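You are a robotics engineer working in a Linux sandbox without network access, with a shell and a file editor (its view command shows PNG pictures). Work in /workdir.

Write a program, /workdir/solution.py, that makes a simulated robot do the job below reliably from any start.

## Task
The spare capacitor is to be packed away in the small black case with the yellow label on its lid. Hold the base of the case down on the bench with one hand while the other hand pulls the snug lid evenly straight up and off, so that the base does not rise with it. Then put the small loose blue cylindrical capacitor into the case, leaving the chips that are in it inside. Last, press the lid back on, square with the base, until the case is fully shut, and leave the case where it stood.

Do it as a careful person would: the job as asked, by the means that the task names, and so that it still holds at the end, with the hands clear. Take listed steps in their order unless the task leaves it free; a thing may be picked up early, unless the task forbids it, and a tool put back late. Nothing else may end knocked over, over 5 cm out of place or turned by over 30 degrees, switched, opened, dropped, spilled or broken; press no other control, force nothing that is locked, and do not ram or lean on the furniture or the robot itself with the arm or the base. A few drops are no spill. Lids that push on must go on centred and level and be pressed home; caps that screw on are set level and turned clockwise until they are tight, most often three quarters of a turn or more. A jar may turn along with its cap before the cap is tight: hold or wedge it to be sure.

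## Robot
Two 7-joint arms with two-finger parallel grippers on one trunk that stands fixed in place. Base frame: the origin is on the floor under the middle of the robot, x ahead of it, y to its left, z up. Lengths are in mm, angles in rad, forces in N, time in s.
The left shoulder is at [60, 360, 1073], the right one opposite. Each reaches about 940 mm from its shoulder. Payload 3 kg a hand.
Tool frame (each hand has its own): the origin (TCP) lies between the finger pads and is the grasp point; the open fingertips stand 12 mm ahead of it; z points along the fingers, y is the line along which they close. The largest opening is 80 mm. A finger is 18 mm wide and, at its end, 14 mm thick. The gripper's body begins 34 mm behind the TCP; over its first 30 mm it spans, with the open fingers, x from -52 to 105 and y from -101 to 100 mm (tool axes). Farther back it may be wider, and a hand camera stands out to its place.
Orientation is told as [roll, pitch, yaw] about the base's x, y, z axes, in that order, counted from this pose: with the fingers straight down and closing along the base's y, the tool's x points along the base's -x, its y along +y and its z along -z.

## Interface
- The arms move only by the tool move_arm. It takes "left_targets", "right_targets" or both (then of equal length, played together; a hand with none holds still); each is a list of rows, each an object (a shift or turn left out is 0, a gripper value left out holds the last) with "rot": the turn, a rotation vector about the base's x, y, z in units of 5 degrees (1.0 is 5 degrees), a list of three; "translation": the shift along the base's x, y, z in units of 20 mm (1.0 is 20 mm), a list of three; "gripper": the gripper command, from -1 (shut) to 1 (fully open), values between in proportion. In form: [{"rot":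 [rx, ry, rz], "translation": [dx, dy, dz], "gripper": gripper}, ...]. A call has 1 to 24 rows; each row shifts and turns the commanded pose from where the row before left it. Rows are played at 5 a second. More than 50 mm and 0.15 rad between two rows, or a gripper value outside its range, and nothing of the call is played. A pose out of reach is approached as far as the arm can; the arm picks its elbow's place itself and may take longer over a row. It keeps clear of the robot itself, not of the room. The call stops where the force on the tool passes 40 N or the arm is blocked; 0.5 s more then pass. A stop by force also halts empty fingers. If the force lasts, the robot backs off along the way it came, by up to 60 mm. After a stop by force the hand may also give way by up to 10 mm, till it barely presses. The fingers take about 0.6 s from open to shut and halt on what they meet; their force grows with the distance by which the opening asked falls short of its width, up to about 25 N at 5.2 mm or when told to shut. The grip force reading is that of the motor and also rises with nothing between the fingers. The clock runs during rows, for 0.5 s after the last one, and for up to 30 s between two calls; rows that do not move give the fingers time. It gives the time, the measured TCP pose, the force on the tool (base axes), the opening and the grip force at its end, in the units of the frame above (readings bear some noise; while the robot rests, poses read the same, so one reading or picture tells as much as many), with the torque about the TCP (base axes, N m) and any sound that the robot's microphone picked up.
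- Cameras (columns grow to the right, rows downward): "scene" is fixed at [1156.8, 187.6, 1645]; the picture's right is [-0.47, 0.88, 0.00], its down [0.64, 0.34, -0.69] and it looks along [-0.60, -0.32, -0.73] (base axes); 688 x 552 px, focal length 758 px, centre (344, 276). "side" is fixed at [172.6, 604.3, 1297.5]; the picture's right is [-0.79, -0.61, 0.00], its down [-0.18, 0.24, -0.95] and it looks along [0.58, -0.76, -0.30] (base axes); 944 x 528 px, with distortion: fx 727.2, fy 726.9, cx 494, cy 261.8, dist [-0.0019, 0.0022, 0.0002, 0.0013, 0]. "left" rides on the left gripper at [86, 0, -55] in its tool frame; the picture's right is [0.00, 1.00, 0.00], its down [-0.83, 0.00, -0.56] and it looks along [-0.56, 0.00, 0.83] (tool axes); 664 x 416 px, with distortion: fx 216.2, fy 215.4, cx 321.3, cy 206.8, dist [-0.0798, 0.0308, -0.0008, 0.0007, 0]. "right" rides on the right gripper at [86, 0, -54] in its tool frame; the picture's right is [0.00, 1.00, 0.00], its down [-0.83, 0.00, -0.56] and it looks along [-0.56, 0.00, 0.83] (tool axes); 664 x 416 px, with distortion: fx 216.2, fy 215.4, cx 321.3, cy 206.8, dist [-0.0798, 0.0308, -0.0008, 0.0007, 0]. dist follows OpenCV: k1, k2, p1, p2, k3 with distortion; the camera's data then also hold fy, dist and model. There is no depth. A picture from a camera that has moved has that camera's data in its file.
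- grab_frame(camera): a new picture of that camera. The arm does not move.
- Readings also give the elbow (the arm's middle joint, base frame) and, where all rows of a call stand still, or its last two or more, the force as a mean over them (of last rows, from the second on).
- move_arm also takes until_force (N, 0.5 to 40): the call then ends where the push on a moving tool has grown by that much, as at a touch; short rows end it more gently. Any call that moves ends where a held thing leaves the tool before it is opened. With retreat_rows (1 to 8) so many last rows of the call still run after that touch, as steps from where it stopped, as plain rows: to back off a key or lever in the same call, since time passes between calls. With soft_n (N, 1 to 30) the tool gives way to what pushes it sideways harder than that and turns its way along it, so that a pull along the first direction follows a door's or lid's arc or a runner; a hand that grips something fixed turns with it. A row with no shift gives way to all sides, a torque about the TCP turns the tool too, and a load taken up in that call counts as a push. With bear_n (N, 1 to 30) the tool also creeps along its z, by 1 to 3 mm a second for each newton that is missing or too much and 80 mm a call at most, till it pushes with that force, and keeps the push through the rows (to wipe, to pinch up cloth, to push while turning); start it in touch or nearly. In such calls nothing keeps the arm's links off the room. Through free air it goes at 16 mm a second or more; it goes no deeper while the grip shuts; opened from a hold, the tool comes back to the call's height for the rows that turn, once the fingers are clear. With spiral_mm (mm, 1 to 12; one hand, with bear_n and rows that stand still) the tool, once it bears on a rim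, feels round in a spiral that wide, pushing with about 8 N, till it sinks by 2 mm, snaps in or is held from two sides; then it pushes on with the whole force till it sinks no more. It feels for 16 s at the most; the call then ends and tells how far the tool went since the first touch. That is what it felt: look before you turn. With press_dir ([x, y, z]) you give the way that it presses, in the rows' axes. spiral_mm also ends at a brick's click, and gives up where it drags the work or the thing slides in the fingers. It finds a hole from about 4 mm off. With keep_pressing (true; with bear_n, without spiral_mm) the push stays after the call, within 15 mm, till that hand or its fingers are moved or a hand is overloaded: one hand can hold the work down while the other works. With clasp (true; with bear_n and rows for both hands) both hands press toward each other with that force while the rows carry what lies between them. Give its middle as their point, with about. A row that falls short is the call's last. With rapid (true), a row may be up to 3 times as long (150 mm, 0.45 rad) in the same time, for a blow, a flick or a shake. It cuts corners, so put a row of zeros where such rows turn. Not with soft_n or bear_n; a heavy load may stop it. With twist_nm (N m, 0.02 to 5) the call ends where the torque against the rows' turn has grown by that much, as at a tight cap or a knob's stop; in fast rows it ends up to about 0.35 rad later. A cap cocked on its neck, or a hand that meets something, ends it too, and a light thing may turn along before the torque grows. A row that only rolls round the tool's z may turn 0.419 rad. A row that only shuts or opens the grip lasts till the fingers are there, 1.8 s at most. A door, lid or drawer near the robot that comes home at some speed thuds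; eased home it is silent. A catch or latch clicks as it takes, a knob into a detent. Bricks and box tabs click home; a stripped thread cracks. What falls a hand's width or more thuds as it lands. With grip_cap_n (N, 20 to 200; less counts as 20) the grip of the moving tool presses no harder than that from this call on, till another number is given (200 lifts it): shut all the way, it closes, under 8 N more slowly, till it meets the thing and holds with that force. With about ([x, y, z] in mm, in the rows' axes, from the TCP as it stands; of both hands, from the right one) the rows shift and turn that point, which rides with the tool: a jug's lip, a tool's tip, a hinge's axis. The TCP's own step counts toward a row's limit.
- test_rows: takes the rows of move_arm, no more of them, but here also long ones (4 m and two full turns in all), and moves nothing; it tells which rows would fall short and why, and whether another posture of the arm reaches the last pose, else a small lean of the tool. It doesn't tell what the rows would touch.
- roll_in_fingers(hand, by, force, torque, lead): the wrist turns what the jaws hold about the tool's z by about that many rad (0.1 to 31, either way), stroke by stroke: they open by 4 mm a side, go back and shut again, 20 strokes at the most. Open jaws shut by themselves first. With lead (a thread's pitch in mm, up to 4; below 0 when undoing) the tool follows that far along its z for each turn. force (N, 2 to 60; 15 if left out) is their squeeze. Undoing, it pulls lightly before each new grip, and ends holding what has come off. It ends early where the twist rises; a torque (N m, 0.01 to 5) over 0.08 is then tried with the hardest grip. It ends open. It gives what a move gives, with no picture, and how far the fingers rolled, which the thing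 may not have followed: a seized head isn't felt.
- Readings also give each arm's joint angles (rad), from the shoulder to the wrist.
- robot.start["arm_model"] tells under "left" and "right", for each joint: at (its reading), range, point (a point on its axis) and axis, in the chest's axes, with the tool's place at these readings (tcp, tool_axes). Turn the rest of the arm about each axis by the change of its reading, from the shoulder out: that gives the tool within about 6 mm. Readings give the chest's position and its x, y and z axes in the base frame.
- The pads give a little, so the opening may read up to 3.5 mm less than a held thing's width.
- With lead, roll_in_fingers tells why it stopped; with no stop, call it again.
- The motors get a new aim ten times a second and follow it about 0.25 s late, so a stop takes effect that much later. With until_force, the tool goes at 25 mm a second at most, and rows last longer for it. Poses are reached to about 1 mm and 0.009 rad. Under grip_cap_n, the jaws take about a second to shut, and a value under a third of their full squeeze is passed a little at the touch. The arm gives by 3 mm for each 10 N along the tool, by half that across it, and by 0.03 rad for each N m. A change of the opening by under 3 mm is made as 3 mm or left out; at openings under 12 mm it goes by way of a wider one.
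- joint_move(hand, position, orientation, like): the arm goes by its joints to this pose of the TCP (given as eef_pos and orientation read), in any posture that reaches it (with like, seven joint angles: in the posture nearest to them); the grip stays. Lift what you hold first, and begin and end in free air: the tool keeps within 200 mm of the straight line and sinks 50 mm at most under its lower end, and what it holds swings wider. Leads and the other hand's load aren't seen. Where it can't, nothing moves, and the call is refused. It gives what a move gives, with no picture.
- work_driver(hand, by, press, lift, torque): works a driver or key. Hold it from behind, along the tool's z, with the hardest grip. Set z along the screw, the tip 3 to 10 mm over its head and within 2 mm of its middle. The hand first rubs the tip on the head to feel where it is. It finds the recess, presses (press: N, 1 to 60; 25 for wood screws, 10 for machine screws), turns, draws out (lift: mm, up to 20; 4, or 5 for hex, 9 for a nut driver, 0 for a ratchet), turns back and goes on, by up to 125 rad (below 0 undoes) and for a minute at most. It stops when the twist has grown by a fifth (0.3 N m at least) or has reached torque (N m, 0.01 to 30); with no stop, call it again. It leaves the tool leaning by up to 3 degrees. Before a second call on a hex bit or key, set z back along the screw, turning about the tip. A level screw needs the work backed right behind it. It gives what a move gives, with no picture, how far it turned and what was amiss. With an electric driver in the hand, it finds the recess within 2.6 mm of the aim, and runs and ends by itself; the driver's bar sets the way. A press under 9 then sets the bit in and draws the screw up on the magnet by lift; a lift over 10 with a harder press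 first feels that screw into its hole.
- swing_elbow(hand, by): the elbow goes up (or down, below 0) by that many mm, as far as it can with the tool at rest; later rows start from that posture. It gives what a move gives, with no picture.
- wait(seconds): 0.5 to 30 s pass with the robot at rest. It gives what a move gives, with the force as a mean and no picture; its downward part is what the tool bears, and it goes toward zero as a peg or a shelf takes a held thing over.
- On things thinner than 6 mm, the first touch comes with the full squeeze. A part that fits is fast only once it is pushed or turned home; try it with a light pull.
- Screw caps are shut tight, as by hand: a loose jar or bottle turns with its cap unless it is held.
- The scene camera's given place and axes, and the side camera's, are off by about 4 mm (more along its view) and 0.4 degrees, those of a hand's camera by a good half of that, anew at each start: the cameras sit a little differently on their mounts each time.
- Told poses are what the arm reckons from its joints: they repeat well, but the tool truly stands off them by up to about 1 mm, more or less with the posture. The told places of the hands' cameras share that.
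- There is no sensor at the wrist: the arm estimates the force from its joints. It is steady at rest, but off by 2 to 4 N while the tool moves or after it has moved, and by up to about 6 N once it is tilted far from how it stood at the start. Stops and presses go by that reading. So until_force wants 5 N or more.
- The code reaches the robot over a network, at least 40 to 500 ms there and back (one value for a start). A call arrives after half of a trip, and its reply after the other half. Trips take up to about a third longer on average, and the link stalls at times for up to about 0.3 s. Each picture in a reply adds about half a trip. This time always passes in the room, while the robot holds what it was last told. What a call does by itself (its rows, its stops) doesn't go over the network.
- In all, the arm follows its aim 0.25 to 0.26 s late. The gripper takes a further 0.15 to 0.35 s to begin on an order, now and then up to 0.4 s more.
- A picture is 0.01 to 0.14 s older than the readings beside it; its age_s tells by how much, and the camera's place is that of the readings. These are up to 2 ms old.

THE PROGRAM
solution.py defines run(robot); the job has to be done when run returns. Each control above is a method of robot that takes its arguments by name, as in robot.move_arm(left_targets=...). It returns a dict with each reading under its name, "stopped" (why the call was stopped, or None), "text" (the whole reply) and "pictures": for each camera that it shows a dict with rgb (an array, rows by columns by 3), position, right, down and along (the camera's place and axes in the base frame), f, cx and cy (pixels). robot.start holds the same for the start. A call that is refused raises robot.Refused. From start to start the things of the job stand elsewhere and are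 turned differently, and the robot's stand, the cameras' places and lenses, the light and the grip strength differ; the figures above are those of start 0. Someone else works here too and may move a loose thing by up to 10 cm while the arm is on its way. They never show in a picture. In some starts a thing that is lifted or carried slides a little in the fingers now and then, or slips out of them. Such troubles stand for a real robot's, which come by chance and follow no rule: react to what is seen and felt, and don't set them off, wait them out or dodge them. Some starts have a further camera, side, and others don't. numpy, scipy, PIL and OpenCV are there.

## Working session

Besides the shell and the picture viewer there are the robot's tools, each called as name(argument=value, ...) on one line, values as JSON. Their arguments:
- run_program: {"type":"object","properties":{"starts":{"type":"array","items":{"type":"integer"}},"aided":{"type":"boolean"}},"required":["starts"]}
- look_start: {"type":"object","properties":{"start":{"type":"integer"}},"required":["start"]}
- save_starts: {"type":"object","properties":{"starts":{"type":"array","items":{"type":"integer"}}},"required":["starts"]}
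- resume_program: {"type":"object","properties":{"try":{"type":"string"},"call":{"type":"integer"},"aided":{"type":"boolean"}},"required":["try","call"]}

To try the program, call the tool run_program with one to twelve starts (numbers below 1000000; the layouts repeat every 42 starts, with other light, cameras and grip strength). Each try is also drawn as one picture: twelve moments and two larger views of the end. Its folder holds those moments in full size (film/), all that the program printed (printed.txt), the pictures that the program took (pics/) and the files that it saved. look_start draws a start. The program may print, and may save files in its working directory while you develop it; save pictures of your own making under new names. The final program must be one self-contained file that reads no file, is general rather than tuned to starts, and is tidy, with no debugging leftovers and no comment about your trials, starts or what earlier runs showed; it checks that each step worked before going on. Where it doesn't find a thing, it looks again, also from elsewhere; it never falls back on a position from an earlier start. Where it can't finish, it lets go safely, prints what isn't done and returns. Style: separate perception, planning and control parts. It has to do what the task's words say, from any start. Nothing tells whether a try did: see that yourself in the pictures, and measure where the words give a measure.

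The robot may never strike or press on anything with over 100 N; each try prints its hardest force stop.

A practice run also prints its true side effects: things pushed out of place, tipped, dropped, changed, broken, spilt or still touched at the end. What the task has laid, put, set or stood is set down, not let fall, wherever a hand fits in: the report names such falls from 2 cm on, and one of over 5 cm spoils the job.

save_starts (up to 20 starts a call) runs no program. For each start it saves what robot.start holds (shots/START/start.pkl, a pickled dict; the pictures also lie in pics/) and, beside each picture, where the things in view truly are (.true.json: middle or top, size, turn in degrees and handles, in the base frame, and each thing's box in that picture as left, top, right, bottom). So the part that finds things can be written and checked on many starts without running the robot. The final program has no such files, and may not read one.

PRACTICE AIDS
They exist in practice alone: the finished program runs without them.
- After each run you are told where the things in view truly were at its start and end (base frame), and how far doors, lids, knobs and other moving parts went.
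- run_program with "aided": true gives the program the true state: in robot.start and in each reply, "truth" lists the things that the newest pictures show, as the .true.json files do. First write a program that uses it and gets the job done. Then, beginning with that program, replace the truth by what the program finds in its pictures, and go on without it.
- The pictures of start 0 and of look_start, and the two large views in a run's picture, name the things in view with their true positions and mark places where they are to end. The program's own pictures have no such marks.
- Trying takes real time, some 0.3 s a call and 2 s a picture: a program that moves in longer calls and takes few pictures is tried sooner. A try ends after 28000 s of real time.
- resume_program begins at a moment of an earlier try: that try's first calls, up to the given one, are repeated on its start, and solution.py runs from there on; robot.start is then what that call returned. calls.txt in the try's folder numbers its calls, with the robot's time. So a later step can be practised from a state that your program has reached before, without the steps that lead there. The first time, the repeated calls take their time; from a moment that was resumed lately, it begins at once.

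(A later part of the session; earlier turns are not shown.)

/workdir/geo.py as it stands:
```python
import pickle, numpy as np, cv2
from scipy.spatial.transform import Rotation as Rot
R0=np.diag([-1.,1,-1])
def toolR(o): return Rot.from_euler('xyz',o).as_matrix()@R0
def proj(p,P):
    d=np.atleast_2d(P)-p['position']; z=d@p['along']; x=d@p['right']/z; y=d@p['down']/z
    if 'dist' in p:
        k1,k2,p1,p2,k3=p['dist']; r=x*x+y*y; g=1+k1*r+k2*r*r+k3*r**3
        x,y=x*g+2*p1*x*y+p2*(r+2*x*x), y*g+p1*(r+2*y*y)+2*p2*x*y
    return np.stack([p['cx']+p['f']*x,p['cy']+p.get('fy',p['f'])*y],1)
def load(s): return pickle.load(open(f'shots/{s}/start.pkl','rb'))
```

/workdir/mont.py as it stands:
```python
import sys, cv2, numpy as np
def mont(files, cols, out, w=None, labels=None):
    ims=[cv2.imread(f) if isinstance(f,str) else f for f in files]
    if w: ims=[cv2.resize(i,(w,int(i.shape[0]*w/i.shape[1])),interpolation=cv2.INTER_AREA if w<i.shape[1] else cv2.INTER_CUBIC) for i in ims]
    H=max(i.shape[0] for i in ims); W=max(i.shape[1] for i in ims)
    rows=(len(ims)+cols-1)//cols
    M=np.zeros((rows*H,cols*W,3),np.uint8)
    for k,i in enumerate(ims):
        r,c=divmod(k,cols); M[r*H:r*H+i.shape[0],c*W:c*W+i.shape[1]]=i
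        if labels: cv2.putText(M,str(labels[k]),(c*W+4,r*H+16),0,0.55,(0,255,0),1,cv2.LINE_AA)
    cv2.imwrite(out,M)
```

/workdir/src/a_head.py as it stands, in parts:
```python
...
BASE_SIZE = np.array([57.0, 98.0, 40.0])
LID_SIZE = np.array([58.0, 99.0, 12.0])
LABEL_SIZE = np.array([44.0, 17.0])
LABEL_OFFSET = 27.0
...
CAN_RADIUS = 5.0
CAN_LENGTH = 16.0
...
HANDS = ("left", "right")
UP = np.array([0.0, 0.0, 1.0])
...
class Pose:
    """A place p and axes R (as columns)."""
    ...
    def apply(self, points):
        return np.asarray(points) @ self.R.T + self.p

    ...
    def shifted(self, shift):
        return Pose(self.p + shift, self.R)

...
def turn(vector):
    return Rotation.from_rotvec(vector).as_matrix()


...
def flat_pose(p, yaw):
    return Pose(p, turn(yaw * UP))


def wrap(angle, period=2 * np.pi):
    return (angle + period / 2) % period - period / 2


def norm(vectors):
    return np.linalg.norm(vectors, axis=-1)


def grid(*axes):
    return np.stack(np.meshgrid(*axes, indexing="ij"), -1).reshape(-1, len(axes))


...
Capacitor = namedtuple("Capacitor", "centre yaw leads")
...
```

```bash
cd /workdir; ls runs/006_start20/pics | grep png | tr '\n' ' '; python3 -c "
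from mont import *
import glob
f=sorted(glob.glob('runs/006_start20/pics/0[1-9]*png'))
mont(f[:2]+['shots/0/pics/000_scene.png','shots/37/pics/000_scene.png'],2,'v/a.png',800)
"
```

```text
000_left.png 000_right.png 000_scene.png 000_side.png 027_right.png 041_right.png 042_scene.png 
```

View /workdir/v/a.png

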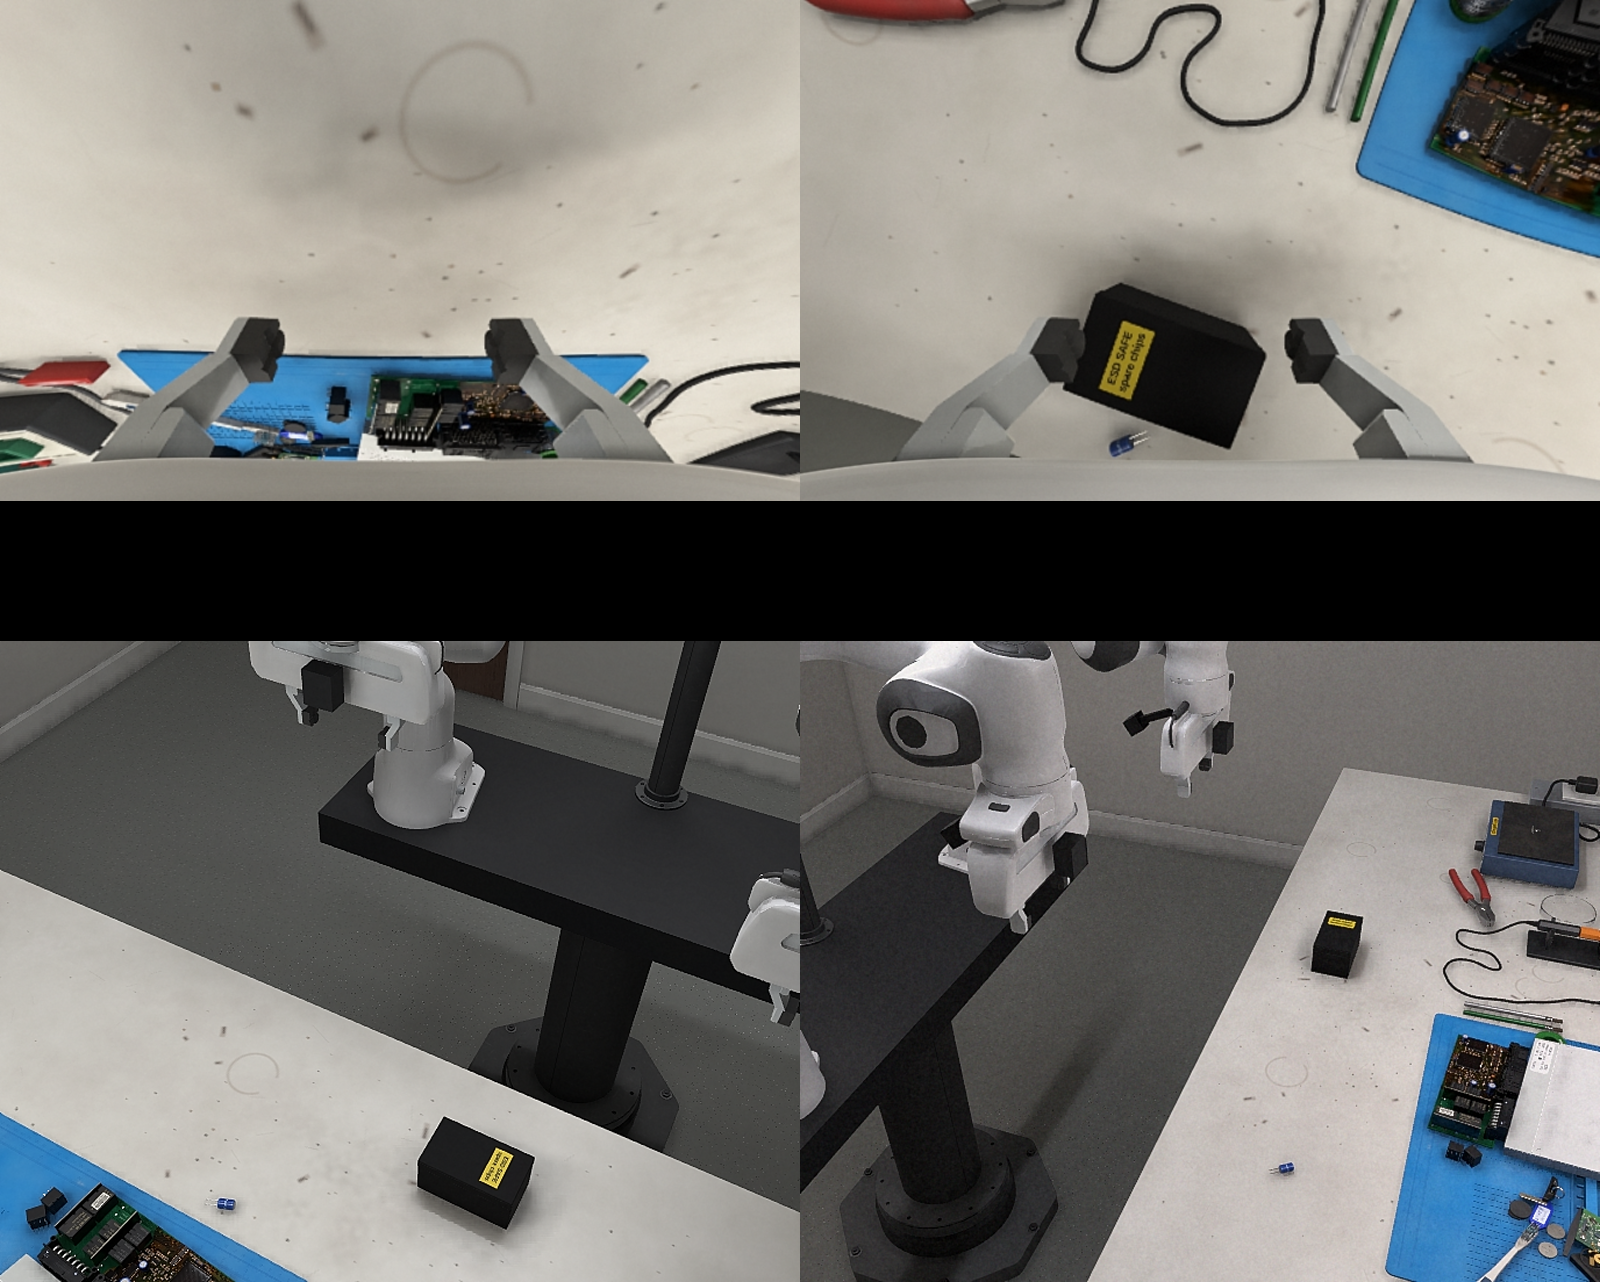

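```bash
cd /workdir; cat > m1.py <<'E'
import json
from geo import *
np.set_printoptions(precision=2,suppress=True,linewidth=200)
def loadpic(f):
    p=json.load(open(f+'.json')); p={k:(np.array(v) if isinstance(v,list) else v) for k,v in p.items()}; p['rgb']=cv2.imread(f+'.png')[...,::-1].copy(); return p
p=loadpic('runs/003_start21/pics/018_right')
X,Y=np.meshgrid(np.arange(-40,40,.1),np.arange(-60,60,.1))
uv=proj(p,np.stack([X.ravel()+729,Y.ravel()+99,0*X.ravel()+902],1)).astype(np.float32).reshape(X.shape+(2,))
im=cv2.remap(p['rgb'],uv[...,0],uv[...,1],cv2.INTER_LINEAR).astype(float)
def cross(v,ax,t): i=np.flatnonzero(np.diff(v>t)); return ax[i]
for y in (-20,19.5,36): print('row',y,cross(im[int((y+60)*10),:,1],X[0],70 if y>0 else 90))
for x in (-20.5,20.5,24): print('col',x,cross(im[:,int((x+40)*10),1],Y[:,0],65))
for s in range(0,40,3):
    d=load(s); T={x['name']:x for x in json.load(open(f'shots/{s}/pics/000_scene.true.json'))['things']}
    c=np.array(T['black chip case']['centre'])
    for cam in ('scene','right'):
        p=d['pictures'][cam]; im=p['rgb'].astype(float)
        def at(P,r,key):
            u,v=np.round(proj(p,np.array(P,float))[0]).astype(int)
            w=im[max(v-r,0):v+r+1,max(u-r,0):u+r+1].reshape(-1,3)
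            if not len(w): return None
            k=key(w); return w[np.argsort(-k)[:max(1,len(w)//25)]].mean(0).round()
        print(s,cam,'white',np.percentile(im.reshape(-1,3),90,axis=0),'lab',at(c+[0,27,32],8,lambda w:w[:,1]-w[:,2]),'cap',at(T['spare capacitor']['centre'],12 if cam=='scene' else 5,lambda w:w[:,2]-w[:,0]),'lid',at(c+[0,-20,32],1,lambda w:w[:,1]),'mat',at(c+[165,-330,-19],1,lambda w:w[:,2]),'bench',at(c+[0,-250,-20],1,lambda w:w[:,2]))
E
python3 m1.py
```

```text
row -20 [-29.7  30. ]
row 19.5 [-29.7 -21.  -17.4 -16.2 -13.8 -13.  -11.5 -10.8  -9.4  -7.3  -6.2  -5.4  -3.8  -2.7  -1.9  -1.1   1.7   2.4   5.4   6.2   7.5   8.4   9.3  10.2  11.1  12.1  13.3  16.4  21.3  30.1]
row 36 [-29.8  30.1]
col -20.5 [-54.9 -51.3  12.7  31.6  51.6]
col 20.5 [-55.8 -53.3 -53.  -52.   12.6  31.8  51.7]
col 24 [-59.6 -59.5 -52.5 -52.   51.4]
0 scene white [199. 196. 190.] lab [220. 199.  87.] cap [ 56.  78. 140.] lid [30. 31. 32.] mat [211. 227. 242.] bench [198. 194. 187.]
0 right white [191. 180. 172.] lab [182. 156.  46.] cap [ 48. 107. 156.] lid [29. 27. 27.] mat [ 56. 115. 166.] bench [205. 193. 184.]
3 scene white [192. 181. 172.] lab [212. 183.  62.] cap [ 44.  65. 122.] lid [30. 28. 29.] mat None bench [182. 170. 162.]
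3 right white [187. 179. 172.] lab [180. 158.  48.] cap [ 49.  62. 104.] lid [31. 31. 31.] mat [ 58. 120. 173.] bench [192. 182. 173.]
6 scene white [226. 217. 198.] lab [244. 223.  83.] cap [ 79.  93. 137.] lid [39. 36. 34.] mat None bench [218. 207. 193.]
6 right white [205. 197. 180.] lab [187. 168.  48.] cap [30. 28. 28.] lid [31. 30. 28.] mat [ 63. 128. 173.] bench [215. 208. 192.]
9 scene white [168. 169. 170.] lab [183. 169.  64.] cap [ 42.  63. 121.] lid [21. 22. 24.] mat None bench [170. 170. 172.]
9 right white [187. 194. 201.] lab [172. 161.  50.] cap [ 82. 100. 152.] lid [31. 33. 35.] mat [ 59. 130. 201.] bench [209. 216. 220.]
12 scene white [208. 195. 188.] lab [233. 202.  69.] cap [ 74.  90. 148.] lid [33. 33. 31.] mat None bench [196. 182. 174.]
12 right white [196. 191. 185.] lab [193. 172.  52.] cap [ 36.  61. 123.] lid [29. 28. 30.] mat [ 59. 131. 190.] bench [195. 188. 183.]
15 scene white [190. 188. 180.] lab [215. 195.  71.] cap [ 35.  61. 122.] lid [30. 31. 32.] mat None bench [193. 191. 183.]
15 right white [212. 207. 195.] lab [210. 186.  57.] cap [ 76.  96. 154.] lid [33. 32. 31.] mat [ 56. 124. 179.] bench [213. 207. 194.]
18 scene white [214. 223. 224.] lab [227. 217.  80.] cap [ 73. 100. 169.] lid [30. 34. 37.] mat [214. 222. 224.] bench [216. 225. 225.]
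18 right white [213. 219. 222.] lab [196. 184.  60.] cap [ 70.  92. 147.] lid [33. 35. 38.] mat [164. 193. 219.] bench [221. 226. 229.]
21 scene white [211. 205. 198.] lab [241. 216.  82.] cap [ 39.  65. 129.] lid [35. 35. 36.] mat None bench [199. 193. 181.]
21 right white [182. 181. 178.] lab [177. 160.  49.] cap [ 70.  85. 127.] lid [24. 27. 28.] mat [ 57. 124. 181.] bench [171. 169. 164.]
24 scene white [201. 201. 189.] lab [218. 199.  72.] cap [ 40.  66. 125.] lid [32. 33. 32.] mat None bench [204. 201. 191.]
24 right white [225. 221. 214.] lab [208. 185.  54.] cap [ 82. 103. 160.] lid [36. 36. 37.] mat [ 63. 134. 195.] bench [237. 233. 223.]
27 scene white [184. 175. 165.] lab [196. 170.  56.] cap [ 46.  64. 112.] lid [26. 25. 25.] mat [160. 164. 170.] bench [178. 168. 159.]
27 right white [199. 199. 201.] lab [185. 169.  52.] cap [ 85. 102. 156.] lid [31. 33. 37.] mat [ 55. 120. 185.] bench [203. 204. 205.]
30 scene white [192. 192. 184.] lab [216. 196.  68.] cap [ 51.  75. 137.] lid [29. 30. 31.] mat None bench [192. 189. 181.]
30 right white [188. 183. 186.] lab [176. 156.  50.] cap [ 68.  88. 145.] lid [28. 27. 28.] mat [ 54. 113. 175.] bench [196. 188. 192.]
33 scene white [222. 220. 220.] lab [253. 233. 104.] cap [ 54.  75. 137.] lid [37. 39. 41.] mat None bench [202. 200. 198.]
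33 right white [188. 188. 192.] lab [190. 172.  57.] cap [ 41.  66. 134.] lid [28. 29. 31.] mat [149. 164. 185.] bench [172. 170. 173.]
36 scene white [211. 194. 181.] lab [228. 193.  70.] cap [ 37.  53. 101.] lid [34. 30. 30.] mat None bench [212. 195. 183.]
36 right white [219. 198. 186.] lab [201. 166.  48.] cap [101. 104. 136.] lid [34. 31. 30.] mat [189. 181. 183.] bench [234. 212. 199.]
39 scene white [243. 240. 240.] lab [255. 242.  94.] cap [102. 123. 194.] lid [39. 40. 42.] mat [ 70. 161. 240.] bench [241. 236. 237.]
39 right white [233. 227. 225.] lab [202. 179.  58.] cap [ 64.  82. 137.] lid [54. 52. 53.] mat [ 77. 160. 231.] bench [252. 243. 242.]
```

```bash
cd /workdir/src
sed -i 's/^LABEL_SIZE = .*/LABEL_SIZE = np.array([41.0, 18.4])/; s/^LABEL_OFFSET = .*/LABEL_OFFSET = 21.6/' a_head.py
sed -i '/^from scipy.optimize/d' a_head.py
cat > b_see.py <<'E'
# =============================================================================
# Perception
# =============================================================================

WHITE = 200.0
# How far a camera may sit off its told place (mm), axes (rad) and how far blur
# may move an edge in its pictures (px).
HAND_MOUNT_SPREAD = np.array([1.8, 1.8, 1.8, 0.004, 0.004, 0.004, 0.3])
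FIXED_MOUNT_SPREAD = np.array([3.5, 3.5, 6.0, 0.007, 0.007, 0.007, 0.3])
ARM_SPREAD = np.array([0.4, 0.4, 0.4])
EDGE_NOISE = 0.6


def nudged(pose, change):
    return pose @ Pose(change[:3], turn(change[3:6]))


class View:
    """A white-balanced picture with its camera. mounts holds the cameras' corrections."""

    def __init__(self, camera, picture, mounts):
        self.camera = camera
        self.mounts = mounts
        u, _, vt = np.linalg.svd(np.stack([picture[k] for k in ("right", "down", "along")], 1))
        self.told = Pose(picture["position"], u @ vt)
        self.focal = np.array([picture["f"], picture.get("fy", picture["f"])], float)
        self.centre = np.array([picture["cx"], picture["cy"]], float)
        self.dist = np.array(picture.get("dist", np.zeros(5)), float)
        rgb = np.asarray(picture["rgb"], np.float32)[..., :3]
        sample = rgb[::3, ::3].reshape(-1, 3)
        pale = sample[np.ptp(sample, axis=1) <= 0.25 * sample.max(1)]
        level = pale.sum(1)
        white = np.median(pale[level >= np.percentile(level, 80)], axis=0)
        self.rgb = rgb * (WHITE / np.maximum(white, 1))
        self.light = self.rgb.max(2)
        self.size = np.array(rgb.shape[1::-1])

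    @property
    def mount(self):
        return self.mounts.get(self.camera, np.zeros(7))

    @property
    def pose(self):
        return nudged(self.told, self.mount)

    def distort(self, xy):
        k1, k2, p1, p2, k3 = self.dist
        x, y = xy[..., 0], xy[..., 1]
        r2 = x * x + y * y
        gain = 1 + r2 * (k1 + r2 * (k2 + r2 * k3))
        return np.stack([x * gain + 2 * p1 * x * y + p2 * (r2 + 2 * x * x),
                         y * gain + 2 * p2 * x * y + p1 * (r2 + 2 * y * y)], -1)

    def project(self, points, pose=None):
        """Pixels of points; those far out of view land far outside the picture."""
        local = (pose or self.pose).local(points)
        xy = local[..., :2] / np.maximum(local[..., 2:], 1e-3)
        wild = (norm(xy) > 2.2)[..., None]
        return np.where(wild, -1e4, self.distort(np.where(wild, 0, xy)) * self.focal + self.centre)

    def rays(self, pixels):
        seen = (np.asarray(pixels, float) - self.centre) / self.focal
        xy = seen.copy()
        for _ in range(25):
            xy += 0.5 * np.clip(seen - self.distort(xy), -0.2, 0.2)
        rays = np.concatenate([xy, np.ones_like(xy[..., :1])], -1) @ self.pose.R.T
        return rays / norm(rays)[..., None]

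    def on_plane(self, pixels, height):
        """Where pixels lie on a level plane; very far off if they miss it."""
        rays, origin = self.rays(pixels), self.pose.p
        return origin + rays * (max(origin[2] - height, 1.0) / np.maximum(-rays[..., 2:], 1e-4))

    def covers(self, pixels, margin=0):
        return ((pixels >= margin) & (pixels <= self.size - 1 - margin)).all(-1)

    def sample(self, image, pixels):
        """The image at the pixels, interpolated; zero outside the picture."""
        flat = np.asarray(pixels, np.float32).reshape(-1, 2)
        rows = -(-len(flat) // 1024)
        padded = np.resize(flat, (max(rows, 1), 1024, 2))
        values = cv2.remap(image, padded, None, cv2.INTER_LINEAR, borderValue=0)
        return values.reshape(-1)[:len(flat)].reshape(np.shape(pixels)[:-1])

    def scale(self, point):
        """Pixels for a millimetre at a point."""
        ray = point - self.pose.p
        across = np.linalg.svd(ray[None])[2][1:]
        pixels = self.project(np.vstack([point, point + across]))
        return max(np.sqrt(abs(np.linalg.det(pixels[1:] - pixels[0]))), 1e-3)

    def yellow(self):
        r, g, b = np.moveaxis(self.rgb, -1, 0)
        return (np.minimum(r, g) - b > 0.3 * r) & (g > 0.7 * r) & (g < 1.1 * r) & (r > 0.3 * WHITE)

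    def blue(self):
        """How strongly each pixel has the can's deep blue rather than a lighter, greener one."""
        r, g, b = np.moveaxis(cv2.GaussianBlur(self.rgb, (0, 0), 0.6), -1, 0)
        return np.minimum(b - r, b - g - 0.8 * (g - r))

    def pink(self):
        r, g, b = np.moveaxis(cv2.GaussianBlur(self.rgb, (0, 0), 0.8), -1, 0)
        return ((r - g > 0.16 * r) & (r - g > 8) & (b > 0.95 * g) & (b < r)).astype(np.float32)

    def bare(self):
        """The pixels that show nothing but the pale bench, shadows included."""
        rgb = cv2.medianBlur(self.rgb, 3)
        light = rgb.max(2)
        return ((light > 0.58 * WHITE) & (np.ptp(rgb, axis=2) < 0.16 * light)).astype(np.float32)


def blobs(mask, least):
    """The pixels (column, row) of each connected patch of a mask."""
    count, labels, stats, _ = cv2.connectedComponentsWithStats(mask.astype(np.uint8))
    for i in range(1, count):
        x, y, w, h, area = stats[i]
        if area >= least:
            yield np.argwhere(labels[y:y + h, x:x + w] == i)[:, ::-1] + [x, y]


# ---- The black case: outlines fitted to the edges in the pictures ----

def box_edges(size, bottom, skip=None):
    """Edges of a box as (middle, half of the edge, normals of its two faces)."""
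    centre = (bottom + size[2] / 2) * UP
    axes = np.eye(3)
    edges = []
    for k in range(3):
        for signs in grid([-1, 1], [-1, 1]):
            normals = signs[:, None] * np.delete(axes, k, 0)
            if skip is None or normals[1, 2] != skip:
                edges.append((centre + normals.sum(0) * size / 2, axes[k] * size[k] / 2, normals))
    return edges


BASE_SHAPE = box_edges(BASE_SIZE, 0)
LID_SHAPE = box_edges(LID_SIZE, BASE_SIZE[2])
CASE_SHAPE = box_edges(BASE_SIZE, 0, skip=1) + box_edges(LID_SIZE, BASE_SIZE[2], skip=-1)


def outline(view, camera, shape, pose):
    """Points on a shape's outline: in its own frame, in the picture, and their outward normals."""
    eye = pose.local(camera.p)
    points, along, outward = [], [], []
    for middle, half, normals in shape:
        facing = normals @ (eye - middle)
        if facing[0] * facing[1] < 0:
            ends = view.project(pose.apply([middle - half, middle + half]), camera)
            count = int(np.clip(norm(ends[1] - ends[0]) / 3, 2, 14))
            points += [middle + t * half for t in np.linspace(-0.85, 0.85, count)]
            along += [half / norm(half)] * count
            outward += [normals.sum(0)] * count
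    if not points:
        return np.zeros((0, 3)), np.zeros((0, 2)), np.zeros((0, 2))
    points = np.array(points)
    pixels, ahead, beside = (view.project(pose.apply(points + 0.2 * np.array(d)), camera)
                             for d in (0, along, outward))
    normal = (ahead - pixels)[:, ::-1] * [1, -1]
    normal *= np.sign((normal * (beside - pixels)).sum(1))[:, None] / np.maximum(norm(normal), 1e-9)[:, None]
    shown = view.covers(pixels, 4)
    return points[shown], pixels[shown], normal[shown]


def find_edges(view, pixels, normals, width):
    """How far along each normal black gives way to a brighter ground; nan where it does not."""
    steps = np.arange(-width - 3, width + 3.1, 0.5)
    profile = view.sample(view.light, pixels[:, None] + steps[:, None] * normals[:, None])
    level = (profile[:, :-2] + profile[:, 1:-1] + profile[:, 2:]) / 3
    inside, outside = level[:, :-10], level[:, 10:]
    contrast = np.where((inside < 0.36 * WHITE) & (outside > 1.8 * inside + 0.1 * WHITE), outside - inside, 0)
    best = (contrast * (1 - 0.3 * (steps[6:-6] / width) ** 2)).argmax(1)
    rows = np.arange(len(pixels))
    dark, rise = inside[rows, best], contrast[rows, best]
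    window = profile[rows[:, None], best[:, None] + np.arange(2, 11)]
    share = np.clip((window - dark[:, None]) / np.maximum(rise, 1)[:, None], 0, 1)
    return np.where(rise > 0, steps[best + 6] + 2.25 - 0.5 * share.sum(1), np.nan)


def agreement(view, shape, pose, within=1.5):
    """The share of a shape's outline that lies on edges in the picture."""
    _, pixels, normals = outline(view, view.pose, shape, pose)
    if len(pixels) < 8:
        return 0.0
    return float(np.mean(np.abs(find_edges(view, pixels, normals, within + 1.5)) <= within))


def fit_outline(views, shape, guess, spread, widths=(6, 4, 2.5), calibrate=False):
    """Move a pose, within spread (6 values), till the shape's outline lies on the edges.

    With calibrate, the cameras' mounts are fitted along with it and kept.
    """
    cameras = sorted({view.camera for view in views}) if calibrate else []
    spreads = ([np.asarray(spread, float)] + [ARM_SPREAD] * len(views)
               + [HAND_MOUNT_SPREAD if camera in HANDS else FIXED_MOUNT_SPREAD for camera in cameras])
    cuts = np.cumsum([len(s) for s in spreads])[:-1]
    spreads = np.concatenate(spreads)

    def unpack(x):
        change, *rest = np.split(x * spreads, cuts)
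        mounts = {**views[0].mounts, **dict(zip(cameras, rest[len(views):]))}
        used = [mounts.get(view.camera, np.zeros(7)) for view in views]
        placed = [nudged(view.told, mount).shifted(shift) for view, mount, shift in zip(views, used, rest)]
        return nudged(guess, change), placed, [mount[6] for mount in used], mounts

    def residuals(x, matches):
        pose, placed, blur, _ = unpack(x)
        return np.concatenate([
            ((view.project(pose.apply(points), camera) - found) * normals).sum(1) + bias
            for view, camera, bias, (points, found, normals) in zip(views, placed, blur, matches)]) / EDGE_NOISE

    x = np.zeros(len(spreads))
    if calibrate:
        x[-7 * len(cameras):] = np.concatenate([views[0].mounts.get(c, np.zeros(7)) for c in cameras])
        x /= spreads
    for width in widths:
        pose, placed, _, _ = unpack(x)
        matches = []
        for view, camera in zip(views, placed):
            points, pixels, normals = outline(view, camera, shape, pose)
            offset = find_edges(view, pixels, normals, width)
            hit = np.isfinite(offset)
            matches.append((points[hit], pixels[hit] + offset[hit, None] * normals[hit], normals[hit]))
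        error = residuals(x, matches)
        slope = np.stack([(residuals(x + 0.01 * unit, matches) - error) / 0.01 for unit in np.eye(len(x))], 1)
        step = np.zeros(len(x))
        for tolerance in np.geomspace(width, 0.6, 6) / EDGE_NOISE:
            weighted = slope.T / (1 + ((error + slope @ step) / tolerance) ** 2) ** 2
            step = -np.linalg.solve(weighted @ slope + np.eye(len(x)), weighted @ error + x)
        x += step
    pose, _, _, mounts = unpack(x)
    views[0].mounts.update(mounts)
    return pose


def find_labels(view):
    """Yellow patches on a black ground."""
    mask = cv2.morphologyEx(view.yellow().astype(np.uint8), cv2.MORPH_CLOSE, np.ones((3, 3), np.uint8))
    for pixels in blobs(mask, 12):
        middle = pixels.mean(0)
        hull = cv2.convexHull(pixels.astype(np.float32))[:, 0]
        around = hull + (hull - middle) * (0.15 + 2.0 / np.maximum(norm(hull - middle), 1))[:, None]
        if np.median(view.sample(view.light, around)) < 0.4 * WHITE:
            yield hull


def poses_from_label(view, hull, height):
    """The two poses of the case that a label at this height allows; none if its size is wrong."""
    flat = view.on_plane(hull, height)[:, :2]
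    origin = flat.mean(0)
    corners = cv2.boxPoints(cv2.minAreaRect((flat - origin).astype(np.float32)))
    short, long = sorted(np.diff(corners[:3], axis=0), key=norm)
    if not (0.7 < norm(long) / LABEL_SIZE[0] < 1.3 and 0.45 < norm(short) / LABEL_SIZE[1] < 1.6):
        return []
    middle = np.append(origin + corners.mean(0), height - BASE_SIZE[2] - LID_SIZE[2])
    label = flat_pose(middle, wrap(np.arctan2(long[1], long[0]), np.pi))
    return [label @ Pose([0, side * LABEL_OFFSET, 0]) for side in (-1, 1)]


def find_case(views):
    """The shut case, from its label as two cameras see it; None if they do not."""
    labels = [(view, hull, view.rays((hull.min(0) + hull.max(0)) / 2))
              for view in views for hull in find_labels(view)]
    guesses = []
    for i, (view, hull, ray) in enumerate(labels):
        for other, other_hull, other_ray in labels[:i]:
            if norm(np.cross(ray, other_ray)) < 0.25:
                continue
            far = np.linalg.lstsq(np.stack([ray, -other_ray], 1), other.pose.p - view.pose.p, rcond=None)[0]
            points = np.array([view.pose.p + far[0] * ray, other.pose.p + far[1] * other_ray])
            if far.min() > 0 and norm(points[0] - points[1]) < 25:
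                height = points[:, 2].mean()
                guesses += poses_from_label(view, hull, height) + poses_from_label(other, other_hull, height)
    if not guesses:
        return None
    guess = max(guesses, key=lambda pose: sum(agreement(view, CASE_SHAPE, pose, 5) for view in views))
    case = fit_outline(views, CASE_SHAPE, guess, [15, 15, 15, 1e-6, 1e-6, 0.15], (12, 8, 5, 2.5), calibrate=True)
    return case if sorted(agreement(view, CASE_SHAPE, case) for view in views)[-2] > 0.5 else None


# ---- The capacitor ----

def can_points(x, y, yaw, height):
    ring = np.linspace(0, 2 * np.pi, 20, endpoint=False)
    local = [(end * CAN_LENGTH / 2, CAN_RADIUS * np.cos(a), CAN_RADIUS * np.sin(a))
             for end in (-1, 1) for a in ring]
    return flat_pose([x, y, height], yaw).apply(local)


def fit_can(view, pixels, height):
    """The lying can whose outline matches a blue patch: centre, yaw and misfit (mm)."""
    angles = np.linspace(0, 2 * np.pi, 24, endpoint=False)
    directions = np.stack([np.cos(angles), np.sin(angles)])
    seen = (pixels @ directions).max(0)
    start = view.on_plane((pixels.min(0) + pixels.max(0)) / 2, height)

    def misfit(x):
        return (view.project(can_points(*x[:3], height)) @ directions).max(0) + x[3] - seen

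    fits = []
    for yaw in np.arange(4) * np.pi / 4:
        x = np.array([start[0], start[1], yaw, 0.0])
        for _ in range(8):
            error = misfit(x)
            slope = np.stack([(misfit(x + 0.02 * unit) - error) / 0.02 for unit in np.eye(4)], 1)
            x -= np.clip(np.linalg.solve(slope.T @ slope + np.diag([0.1, 0.1, 2.0, 0.1]), slope.T @ error),
                         [-3, -3, -0.4, -3], [3, 3, 0.4, 3])
        error = misfit(x)
        fits.append((np.sqrt(np.mean(error ** 2)), x))
    error, x = min(fits, key=lambda fit: fit[0])
    return np.array([x[0], x[1], height]), x[2], error / view.scale(start), x[3] / view.scale(start)


def lead_side(view, centre, yaw):
    """At which end of the can two thin wires stand out from the ground; 0 if unclear."""
    if view.scale(centre) < 1.2:
        return 0
    can, strength = flat_pose(centre, yaw), []
    for side in (1, -1):
        best = 0.0
        for slant in np.linspace(-0.2, 0.2, 5):
            along, across = np.meshgrid(np.arange(14, 21.0), np.arange(-7, 7.1, 0.5), indexing="ij")
            patch = np.stack([side * along, across + slant * along, 0 * along], -1)
            profile = np.median(view.sample(view.light, view.project(can.apply(patch))), axis=0)
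            ridge = np.abs(profile[3:-3] - (profile[:-6] + profile[6:]) / 2)
            best = max(best, np.minimum(ridge[:-10], ridge[10:]).max())
        strength.append(best)
    if max(strength) < 8 or max(strength) < 2.5 * min(strength):
        return 0
    return 1 if strength[0] > strength[1] else -1


def find_cans(view, height):
    """Blue patches with the size and outline of the can lying at this height."""
    blue = view.blue()
    weak = ((blue > 11) & (blue > 0.07 * view.light)).astype(np.uint8)
    for patch in blobs(cv2.dilate(weak, np.ones((5, 5), np.uint8)), 30):
        patch = patch[weak[patch[:, 1], patch[:, 0]] > 0]
        values = blue[patch[:, 1], patch[:, 0]]
        peak = np.percentile(values, 85)
        pixels = patch[values > 0.4 * peak].astype(float)
        place = view.on_plane(pixels.mean(0), height)
        if peak < 18 or len(pixels) < 8 or norm(place - SHOULDER["right"]) > 1300:
            continue
        area = cv2.contourArea(cv2.convexHull(pixels.astype(np.float32))) / view.scale(place) ** 2
        if 45 < area < 300 and view.covers(pixels, 2).all():
            centre, yaw, misfit, swell = fit_can(view, pixels, height)
            if misfit < 1.3 and abs(swell) < 1.0 + 1.2 / view.scale(place):
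                yield Capacitor(centre, yaw, lead_side(view, centre, yaw))


def find_capacitor(views, bench):
    """The blue can that lies by itself on a bright ground, from the closest view; or None."""
    ring = np.array([(r * np.cos(a), r * np.sin(a), -CAN_RADIUS)
                     for r in (16, 22, 30) for a in np.linspace(0, 2 * np.pi, 16, endpoint=False)])
    found = []
    for view in views:
        for can in find_cans(view, bench + CAN_RADIUS):
            alone = np.mean(view.sample(view.light, view.project(can.centre + ring)) > 0.5 * WHITE)
            if alone > 0.45:
                found.append((alone * view.scale(can.centre) ** 0.5, can))
    return max(found, key=lambda item: item[0])[1] if found else None


E
cat > ../see_test.py <<'E'
import json,time,pickle,sys
for f in ('a_head','b_see','c_plan'): exec(open(f'src/{f}.py').read())
np.set_printoptions(precision=1,suppress=True,linewidth=200)
E_=[]
for s in range(40):
    T={x['name']:x for x in json.load(open(f'shots/{s}/pics/000_scene.true.json'))['things']}
    d=pickle.load(open(f'shots/{s}/start.pkl','rb')); mounts={}
    t=time.time()
    views=[View(c,p,mounts) for c,p in d['pictures'].items() if c not in sys.argv[1:]]
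    case=find_case(views); c=np.array(T['black chip case']['centre'])-[0,0,20]
    if case is None: print(s,'NO CASE',[len(list(find_labels(v))) for v in views]); continue
    t1=time.time()-t
    k=T['spare capacitor']; out=''; E_.append(case.p-c)
    for v in views:
        can=find_capacitor([v],case.p[2]); n=len(list(find_cans(v,case.p[2]+5)))
        if can is None: out+=f' | {v.camera} {n} -'; continue
        e=flat_pose(k['centre'],np.radians(k['yaw'])).local(can.centre)
        out+=f' | {v.camera} {n} {e[:2]} {np.degrees(wrap(can.yaw-np.radians(k["yaw"]),np.pi)):.0f}'
    print(s,case.p-c,'%.1f'%np.degrees(case.yaw),[round(agreement(v,CASE_SHAPE,case),1) for v in views],'%.1f %.1f'%(t1,time.time()-t),out)
print(np.mean(E_,0),np.std(E_,0))
E
cd ..; python3 see_test.py
```

```text
0 [ 2.2 -2.3 -5.8] -0.3 [1.0, 0.9, 1.0, 1.0] 0.3 0.7  | scene 1 [1.6 0.8] -1 | right 2 [ 1.2 -1.7] -4 | left 1 [-373.2 -211.3] -88 | side 1 [-363.6 -209.4] -38
1 [-0.3  1.8 -2.8] 0.1 [1.0, 1.0, 0.9, 1.0] 0.2 0.6  | scene 1 [ 6.8 -0.8] -0 | right 1 [ 7.5 -1.2] 4 | left 1 [ 9.1 -1.7] -3 | side 1 [11.1 -0.9] 2
2 [-0.  -3.4 -3.6] 0.2 [1.0, 0.9, 1.0, 1.0] 0.2 0.7  | scene 1 [8.2 4.7] 2 | right 1 [5.4 4.4] 0 | left 2 [6.9 5.7] -9 | side 3 [5.1 7. ] -0
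3 [-1.1 -0.2 -4.1] -0.1 [1.0, 0.9, 0.9, 1.0] 0.2 0.6  | scene 1 [3.5 1.8] 4 | right 1 [ 7.6 -0. ] -11 | left 1 [ 3.9 -1.2] 9 | side 2 [8.4 1.1] 1
4 [ 2.2  0.1 -4.5] -0.0 [1.0, 0.9, 1.0, 1.0] 0.2 0.6  | scene 1 [ 8.5 -1.3] 0 | right 1 [10.2 -0.8] 1 | left 1 [ 7.7 -3.6] -13 | side 2 [10.7 -0.3] -2
5 [ 2.3 -0.9 -4.4] -0.0 [1.0, 1.0, 0.9, 1.0] 0.2 0.6  | scene 1 [ 2.6 -1.1] 0 | right 1 [ 2.6 -1.7] -5 | left 1 [-0.9 -2.7] -21 | side 2 [-1.9 -3.1] -14
6 [ 1.2 -1.9 -8.8] -0.2 [1.0, 1.0, 0.9, 1.0] 0.3 0.5  | scene 1 [ 6.2 -2.2] 2 | right 0 - | left 0 - | side 2 [-0.4 -6.4] -14
7 [ 0.6 -3.4 -1.5] 0.0 [1.0, 0.9, 0.9, 1.0] 0.2 0.7  | scene 2 [ 6.7 -8. ] -15 | right 1 [ 8.7 -5.1] -5 | left 1 [ 7.7 -4.3] -19 | side 1 [ 3.8 -7.8] -18
8 [ 2.7 -0.2 -6.6] -0.1 [1.0, 0.9, 0.9, 1.0] 0.2 0.6  | scene 1 [11.1  3.4] 2 | right 2 [7.9 2.2] 16 | left 1 [10.7  2.8] -2 | side 2 [5.5 1.4] -4
9 [ 2.9 -1.1 -4.1] 0.0 [1.0, 0.9, 0.8, 1.0] 0.3 0.6  | scene 1 [ 9.  -0.6] 2 | right 2 [10.3 -0.5] -1 | left 1 [13.9 -0.5] 6 | side 1 [10.9 -2.2] 3
10 [-1.1 -2.7 -1.5] 0.1 [1.0, 0.9, 0.9, 0.9] 0.3 0.6  | scene 2 [10.8  2.6] 1 | right 1 [7.5 1.1] 42 | left 0 - | side 1 [10.5  1.7] -2
11 [-0.7  0.2 -3.4] -0.0 [1.0, 1.0, 1.0, 1.0] 0.2 0.7  | scene 1 [8.2 1.2] 4 | right 3 [ 7.1 -0.3] 5 | left 2 [5.4 2.1] 1 | side 2 [ 8.1 -0.6] -2
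12 [-3.   0.4 -2.7] -0.1 [1.0, 1.0, 0.7, 1.0] 0.2 0.7  | scene 1 [3.7 2.9] 0 | right 2 [7.  2.2] -2 | left 1 [3.7 1.5] 3 | side 4 [-0.   2.2] -1
13 [ 2.2 -1.1 -4.6] -0.0 [1.0, 0.9, 1.0, 1.0] 0.3 0.6  | scene 1 [ 0.7 -2.1] -1 | right 1 [ 4.5 -4.4] -5 | left 1 [ 0.1 -3.7] 9 | side 1 [ 4.  -0.6] -2
14 [-1.5 -0.5 -3. ] -0.2 [1.0, 0.9, 1.0, 1.0] 0.3 0.6  | scene 1 [ 6.2 -0.1] -2 | right 0 - | left 1 [-265.3 -493.4] -6 | side 2 [1.9 0.5] 5
15 [ 2.   0.4 -6.5] 0.1 [1.0, 1.0, 1.0, 1.0] 0.2 0.7  | scene 1 [7.  0.6] -1 | right 2 [8.6 2.4] 1 | left 2 [10.1  1. ] 1 | side 2 [9.4 3.5] 7
16 [ 0.5  0.7 -2.3] -0.1 [1.0, 0.9, 1.0, 1.0] 0.3 0.7  | scene 1 [8.5 0.7] 0 | right 1 [6.9 1.3] 5 | left 2 [5.  0.9] -2 | side 1 [ 8.9 -1.1] -1
17 [ 0.1 -2.2 -4.9] 0.0 [1.0, 1.0, 0.9, 1.0] 0.2 0.6  | scene 1 [10.1  2.2] -1 | right 2 [6.4 1.7] -6 | left 0 - | side 1 [8.8 0.7] 1
18 [-0.8 -0.8 -2.6] 0.1 [1.0, 0.9, 0.9, 1.0] 0.2 0.6  | scene 2 [1.6 2.1] 11 | right 1 [ 0.5 -0.4] -5 | left 1 [-0.9  3.3] 7 | side 1 [4.2 2.3] -6
19 [ 2.6 -0.4 -2.5] 0.1 [1.0, 0.9, 0.9, 1.0] 0.2 0.6  | scene 1 [ 9.3 -0.3] -1 | right 1 [12.7  0. ] 8 | left 0 - | side 2 [ 9.5 -3.1] -1
20 [-1.5 -0.1 -3.8] -0.1 [1.0, 1.0, 0.9, 1.0] 0.2 0.6  | scene 1 [8.6 1.4] 1 | right 1 [8.2 0.7] 1 | left 1 [5.1 1.3] 1 | side 2 [5.8 3.8] 5
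21 [-0.1  0.6 -1.6] 0.0 [1.0, 1.0, 0.9, 1.0] 0.2 0.8  | scene 1 [ 7.  -1.2] -3 | right 1 [ 8.1 -2.4] 1 | left 2 [ 8.8 -0.7] -14 | side 3 [ 9.1 -3.4] -4
22 [ 2.8 -1.9 -4. ] -0.0 [1.0, 1.0, 1.0, 1.0] 0.3 0.7  | scene 1 [ 0.2 -3.4] -0 | right 1 [ 2.9 -2.5] -4 | left 1 [-0.4 -4.3] -6 | side 3 [-2.4 -4.1] -4
23 [-0.4  1.   0.1] 0.1 [1.0, 1.0, 0.9, 1.0] 0.3 0.7  | scene 1 [ 4.7 -1.8] 1 | right 1 [2.8 0.6] -21 | left 1 [-67.1 364.5] -32 | side 1 [6.9 0.7] -1
24 [-0.7 -3.1 -3. ] -0.1 [1.0, 1.0, 0.7, 1.0] 0.3 0.5  | scene 1 [ 3.6 -5. ] -1 | right 1 [ 7.8 -2.7] 0 | left 1 [ 5.3 -4.5] -10 | side 2 [ 2.6 -6.9] -3
25 [ 0.9 -0.2 -5.9] -0.2 [1.0, 1.0, 0.8, 1.0] 0.2 0.6  | scene 1 [9.2 1.8] -5 | right 3 [3.6 2.6] -4 | left 1 [7.5 2.8] -27 | side 1 [6.2 0.3] -5
26 [ 3.  -0.5 -3.3] 0.1 [1.0, 1.0, 1.0, 1.0] 0.2 0.9  | scene 3 [ 8.7 -2.6] -1 | right 1 [ 5.9 -4.1] 4 | left 1 [ 2.2 -8.8] -1 | side 4 [ 172.8 -455.2] 61
27 [ 2.1  1.3 -6.1] -0.0 [1.0, 0.9, 0.9, 1.0] 0.3 0.7  | scene 1 [ 1.2 -0.7] 1 | right 1 [ 3.5 -1.8] -0 | left 1 [ 3.4 -0.8] 89 | side 2 [7.7 0.2] 1
28 [ 1.1 -2.2 -4. ] -0.1 [1.0, 0.9, 0.8, 1.0] 0.3 0.6  | scene 1 [9.  3.6] 2 | right 1 [5.6 2.2] -3 | left 2 [6.7 3.6] -9 | side 1 [8.3 0.8] -0
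29 [-1.2 -0.3 -2. ] -0.1 [1.0, 1.0, 1.0, 0.9] 0.2 0.5  | scene 1 [ 3.2 -1.4] 0 | right 1 [7.2 0. ] 6 | left 2 [ 8.9 -0.5] 4 | side 1 [ 4.5 -4.2] -5
30 [ 0.4 -1.  -3.8] 0.1 [1.0, 1.0, 0.9, 1.0] 0.3 0.7  | scene 1 [ 5.4 -1.8] -3 | right 2 [ 7.7 -2.5] -8 | left 1 [ 7.  -2.7] 4 | side 4 [ 4.7 -3.1] -6
31 [ 1.7 -0.8 -5.4] 0.2 [1.0, 1.0, 0.9, 1.0] 0.3 0.8  | scene 1 [7.3 1. ] -1 | right 2 [6.5 2.8] -2 | left 2 [10.3  1.2] 0 | side 3 [11.8  0.5] 1
32 [ 4.5  0.8 -3.5] -0.1 [1.0, 0.9, 0.9, 1.0] 0.2 0.5  | scene 1 [5.6 4. ] 4 | right 1 [2.8 4.1] 17 | left 1 [7.1 5.6] -2 | side 1 [-6.4  4.2] -14
33 [-0.4  1.6 -0.2] -0.0 [1.0, 1.0, 0.8, 1.0] 0.2 0.7  | scene 1 [3.9 0.2] -1 | right 2 [8.5 1.9] 3 | left 1 [ 7.6 -0.4] -10 | side 2 [7.4 1.3] 1
34 [-0.4 -0.1 -2.3] -0.1 [1.0, 1.0, 0.9, 1.0] 0.2 0.6  | scene 1 [13.4 -2.3] -0 | right 1 [10.7  0.9] 8 | left 1 [10.2  0.7] 9 | side 2 [ 4.5 -0.2] 1
35 [ 2.9 -1.7 -4.7] -0.0 [1.0, 0.6, 0.9, 1.0] 0.2 0.5  | scene 1 [3.1 3.5] -6 | right 1 [ 3.7 -0.1] 10 | left 1 [-0.7  3.2] 17 | side 1 [4.8 2.4] -1
36 [ 3.8  0.8 -4.6] -0.2 [1.0, 0.9, 1.0, 1.0] 0.2 0.5  | scene 1 [8.8 3.2] 4 | right 1 [8.7 4.2] 18 | left 1 [9.4 4. ] -6 | side 2 [7.6 7. ] 3
37 [ 4.3  1.2 -2.4] -0.3 [1.0, 0.9, 0.9, 1.0] 0.2 0.7  | scene 2 [ 9.5 -0.2] -2 | right 1 [ 8.8 -5.4] 2 | left 1 [ 6.8 -2.5] -34 | side 1 [ 3.6 -5.5] 2
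38 [ 4.1 -0.  -6.7] 0.0 [1.0, 0.8, 0.9, 1.0] 0.2 0.6  | scene 1 [ 5.6 -3.1] -5 | right 1 [ 5.  -3.8] 15 | left 1 [ 2.4 -2.4] 5 | side 2 [-3.7 -1.6] 0
39 [ 2.6 -0.6 -6. ] -0.2 [1.0, 0.7, 0.9, 1.0] 0.2 0.6  | scene 1 [ 5.2 -2.3] -3 | right 1 [ 7.5 -1.1] -2 | left 1 [ 7.3 -3.8] -5 | side 2 [11.9 -0.6] -1
[ 1.1 -0.6 -3.8] [1.8 1.3 1.8]
```

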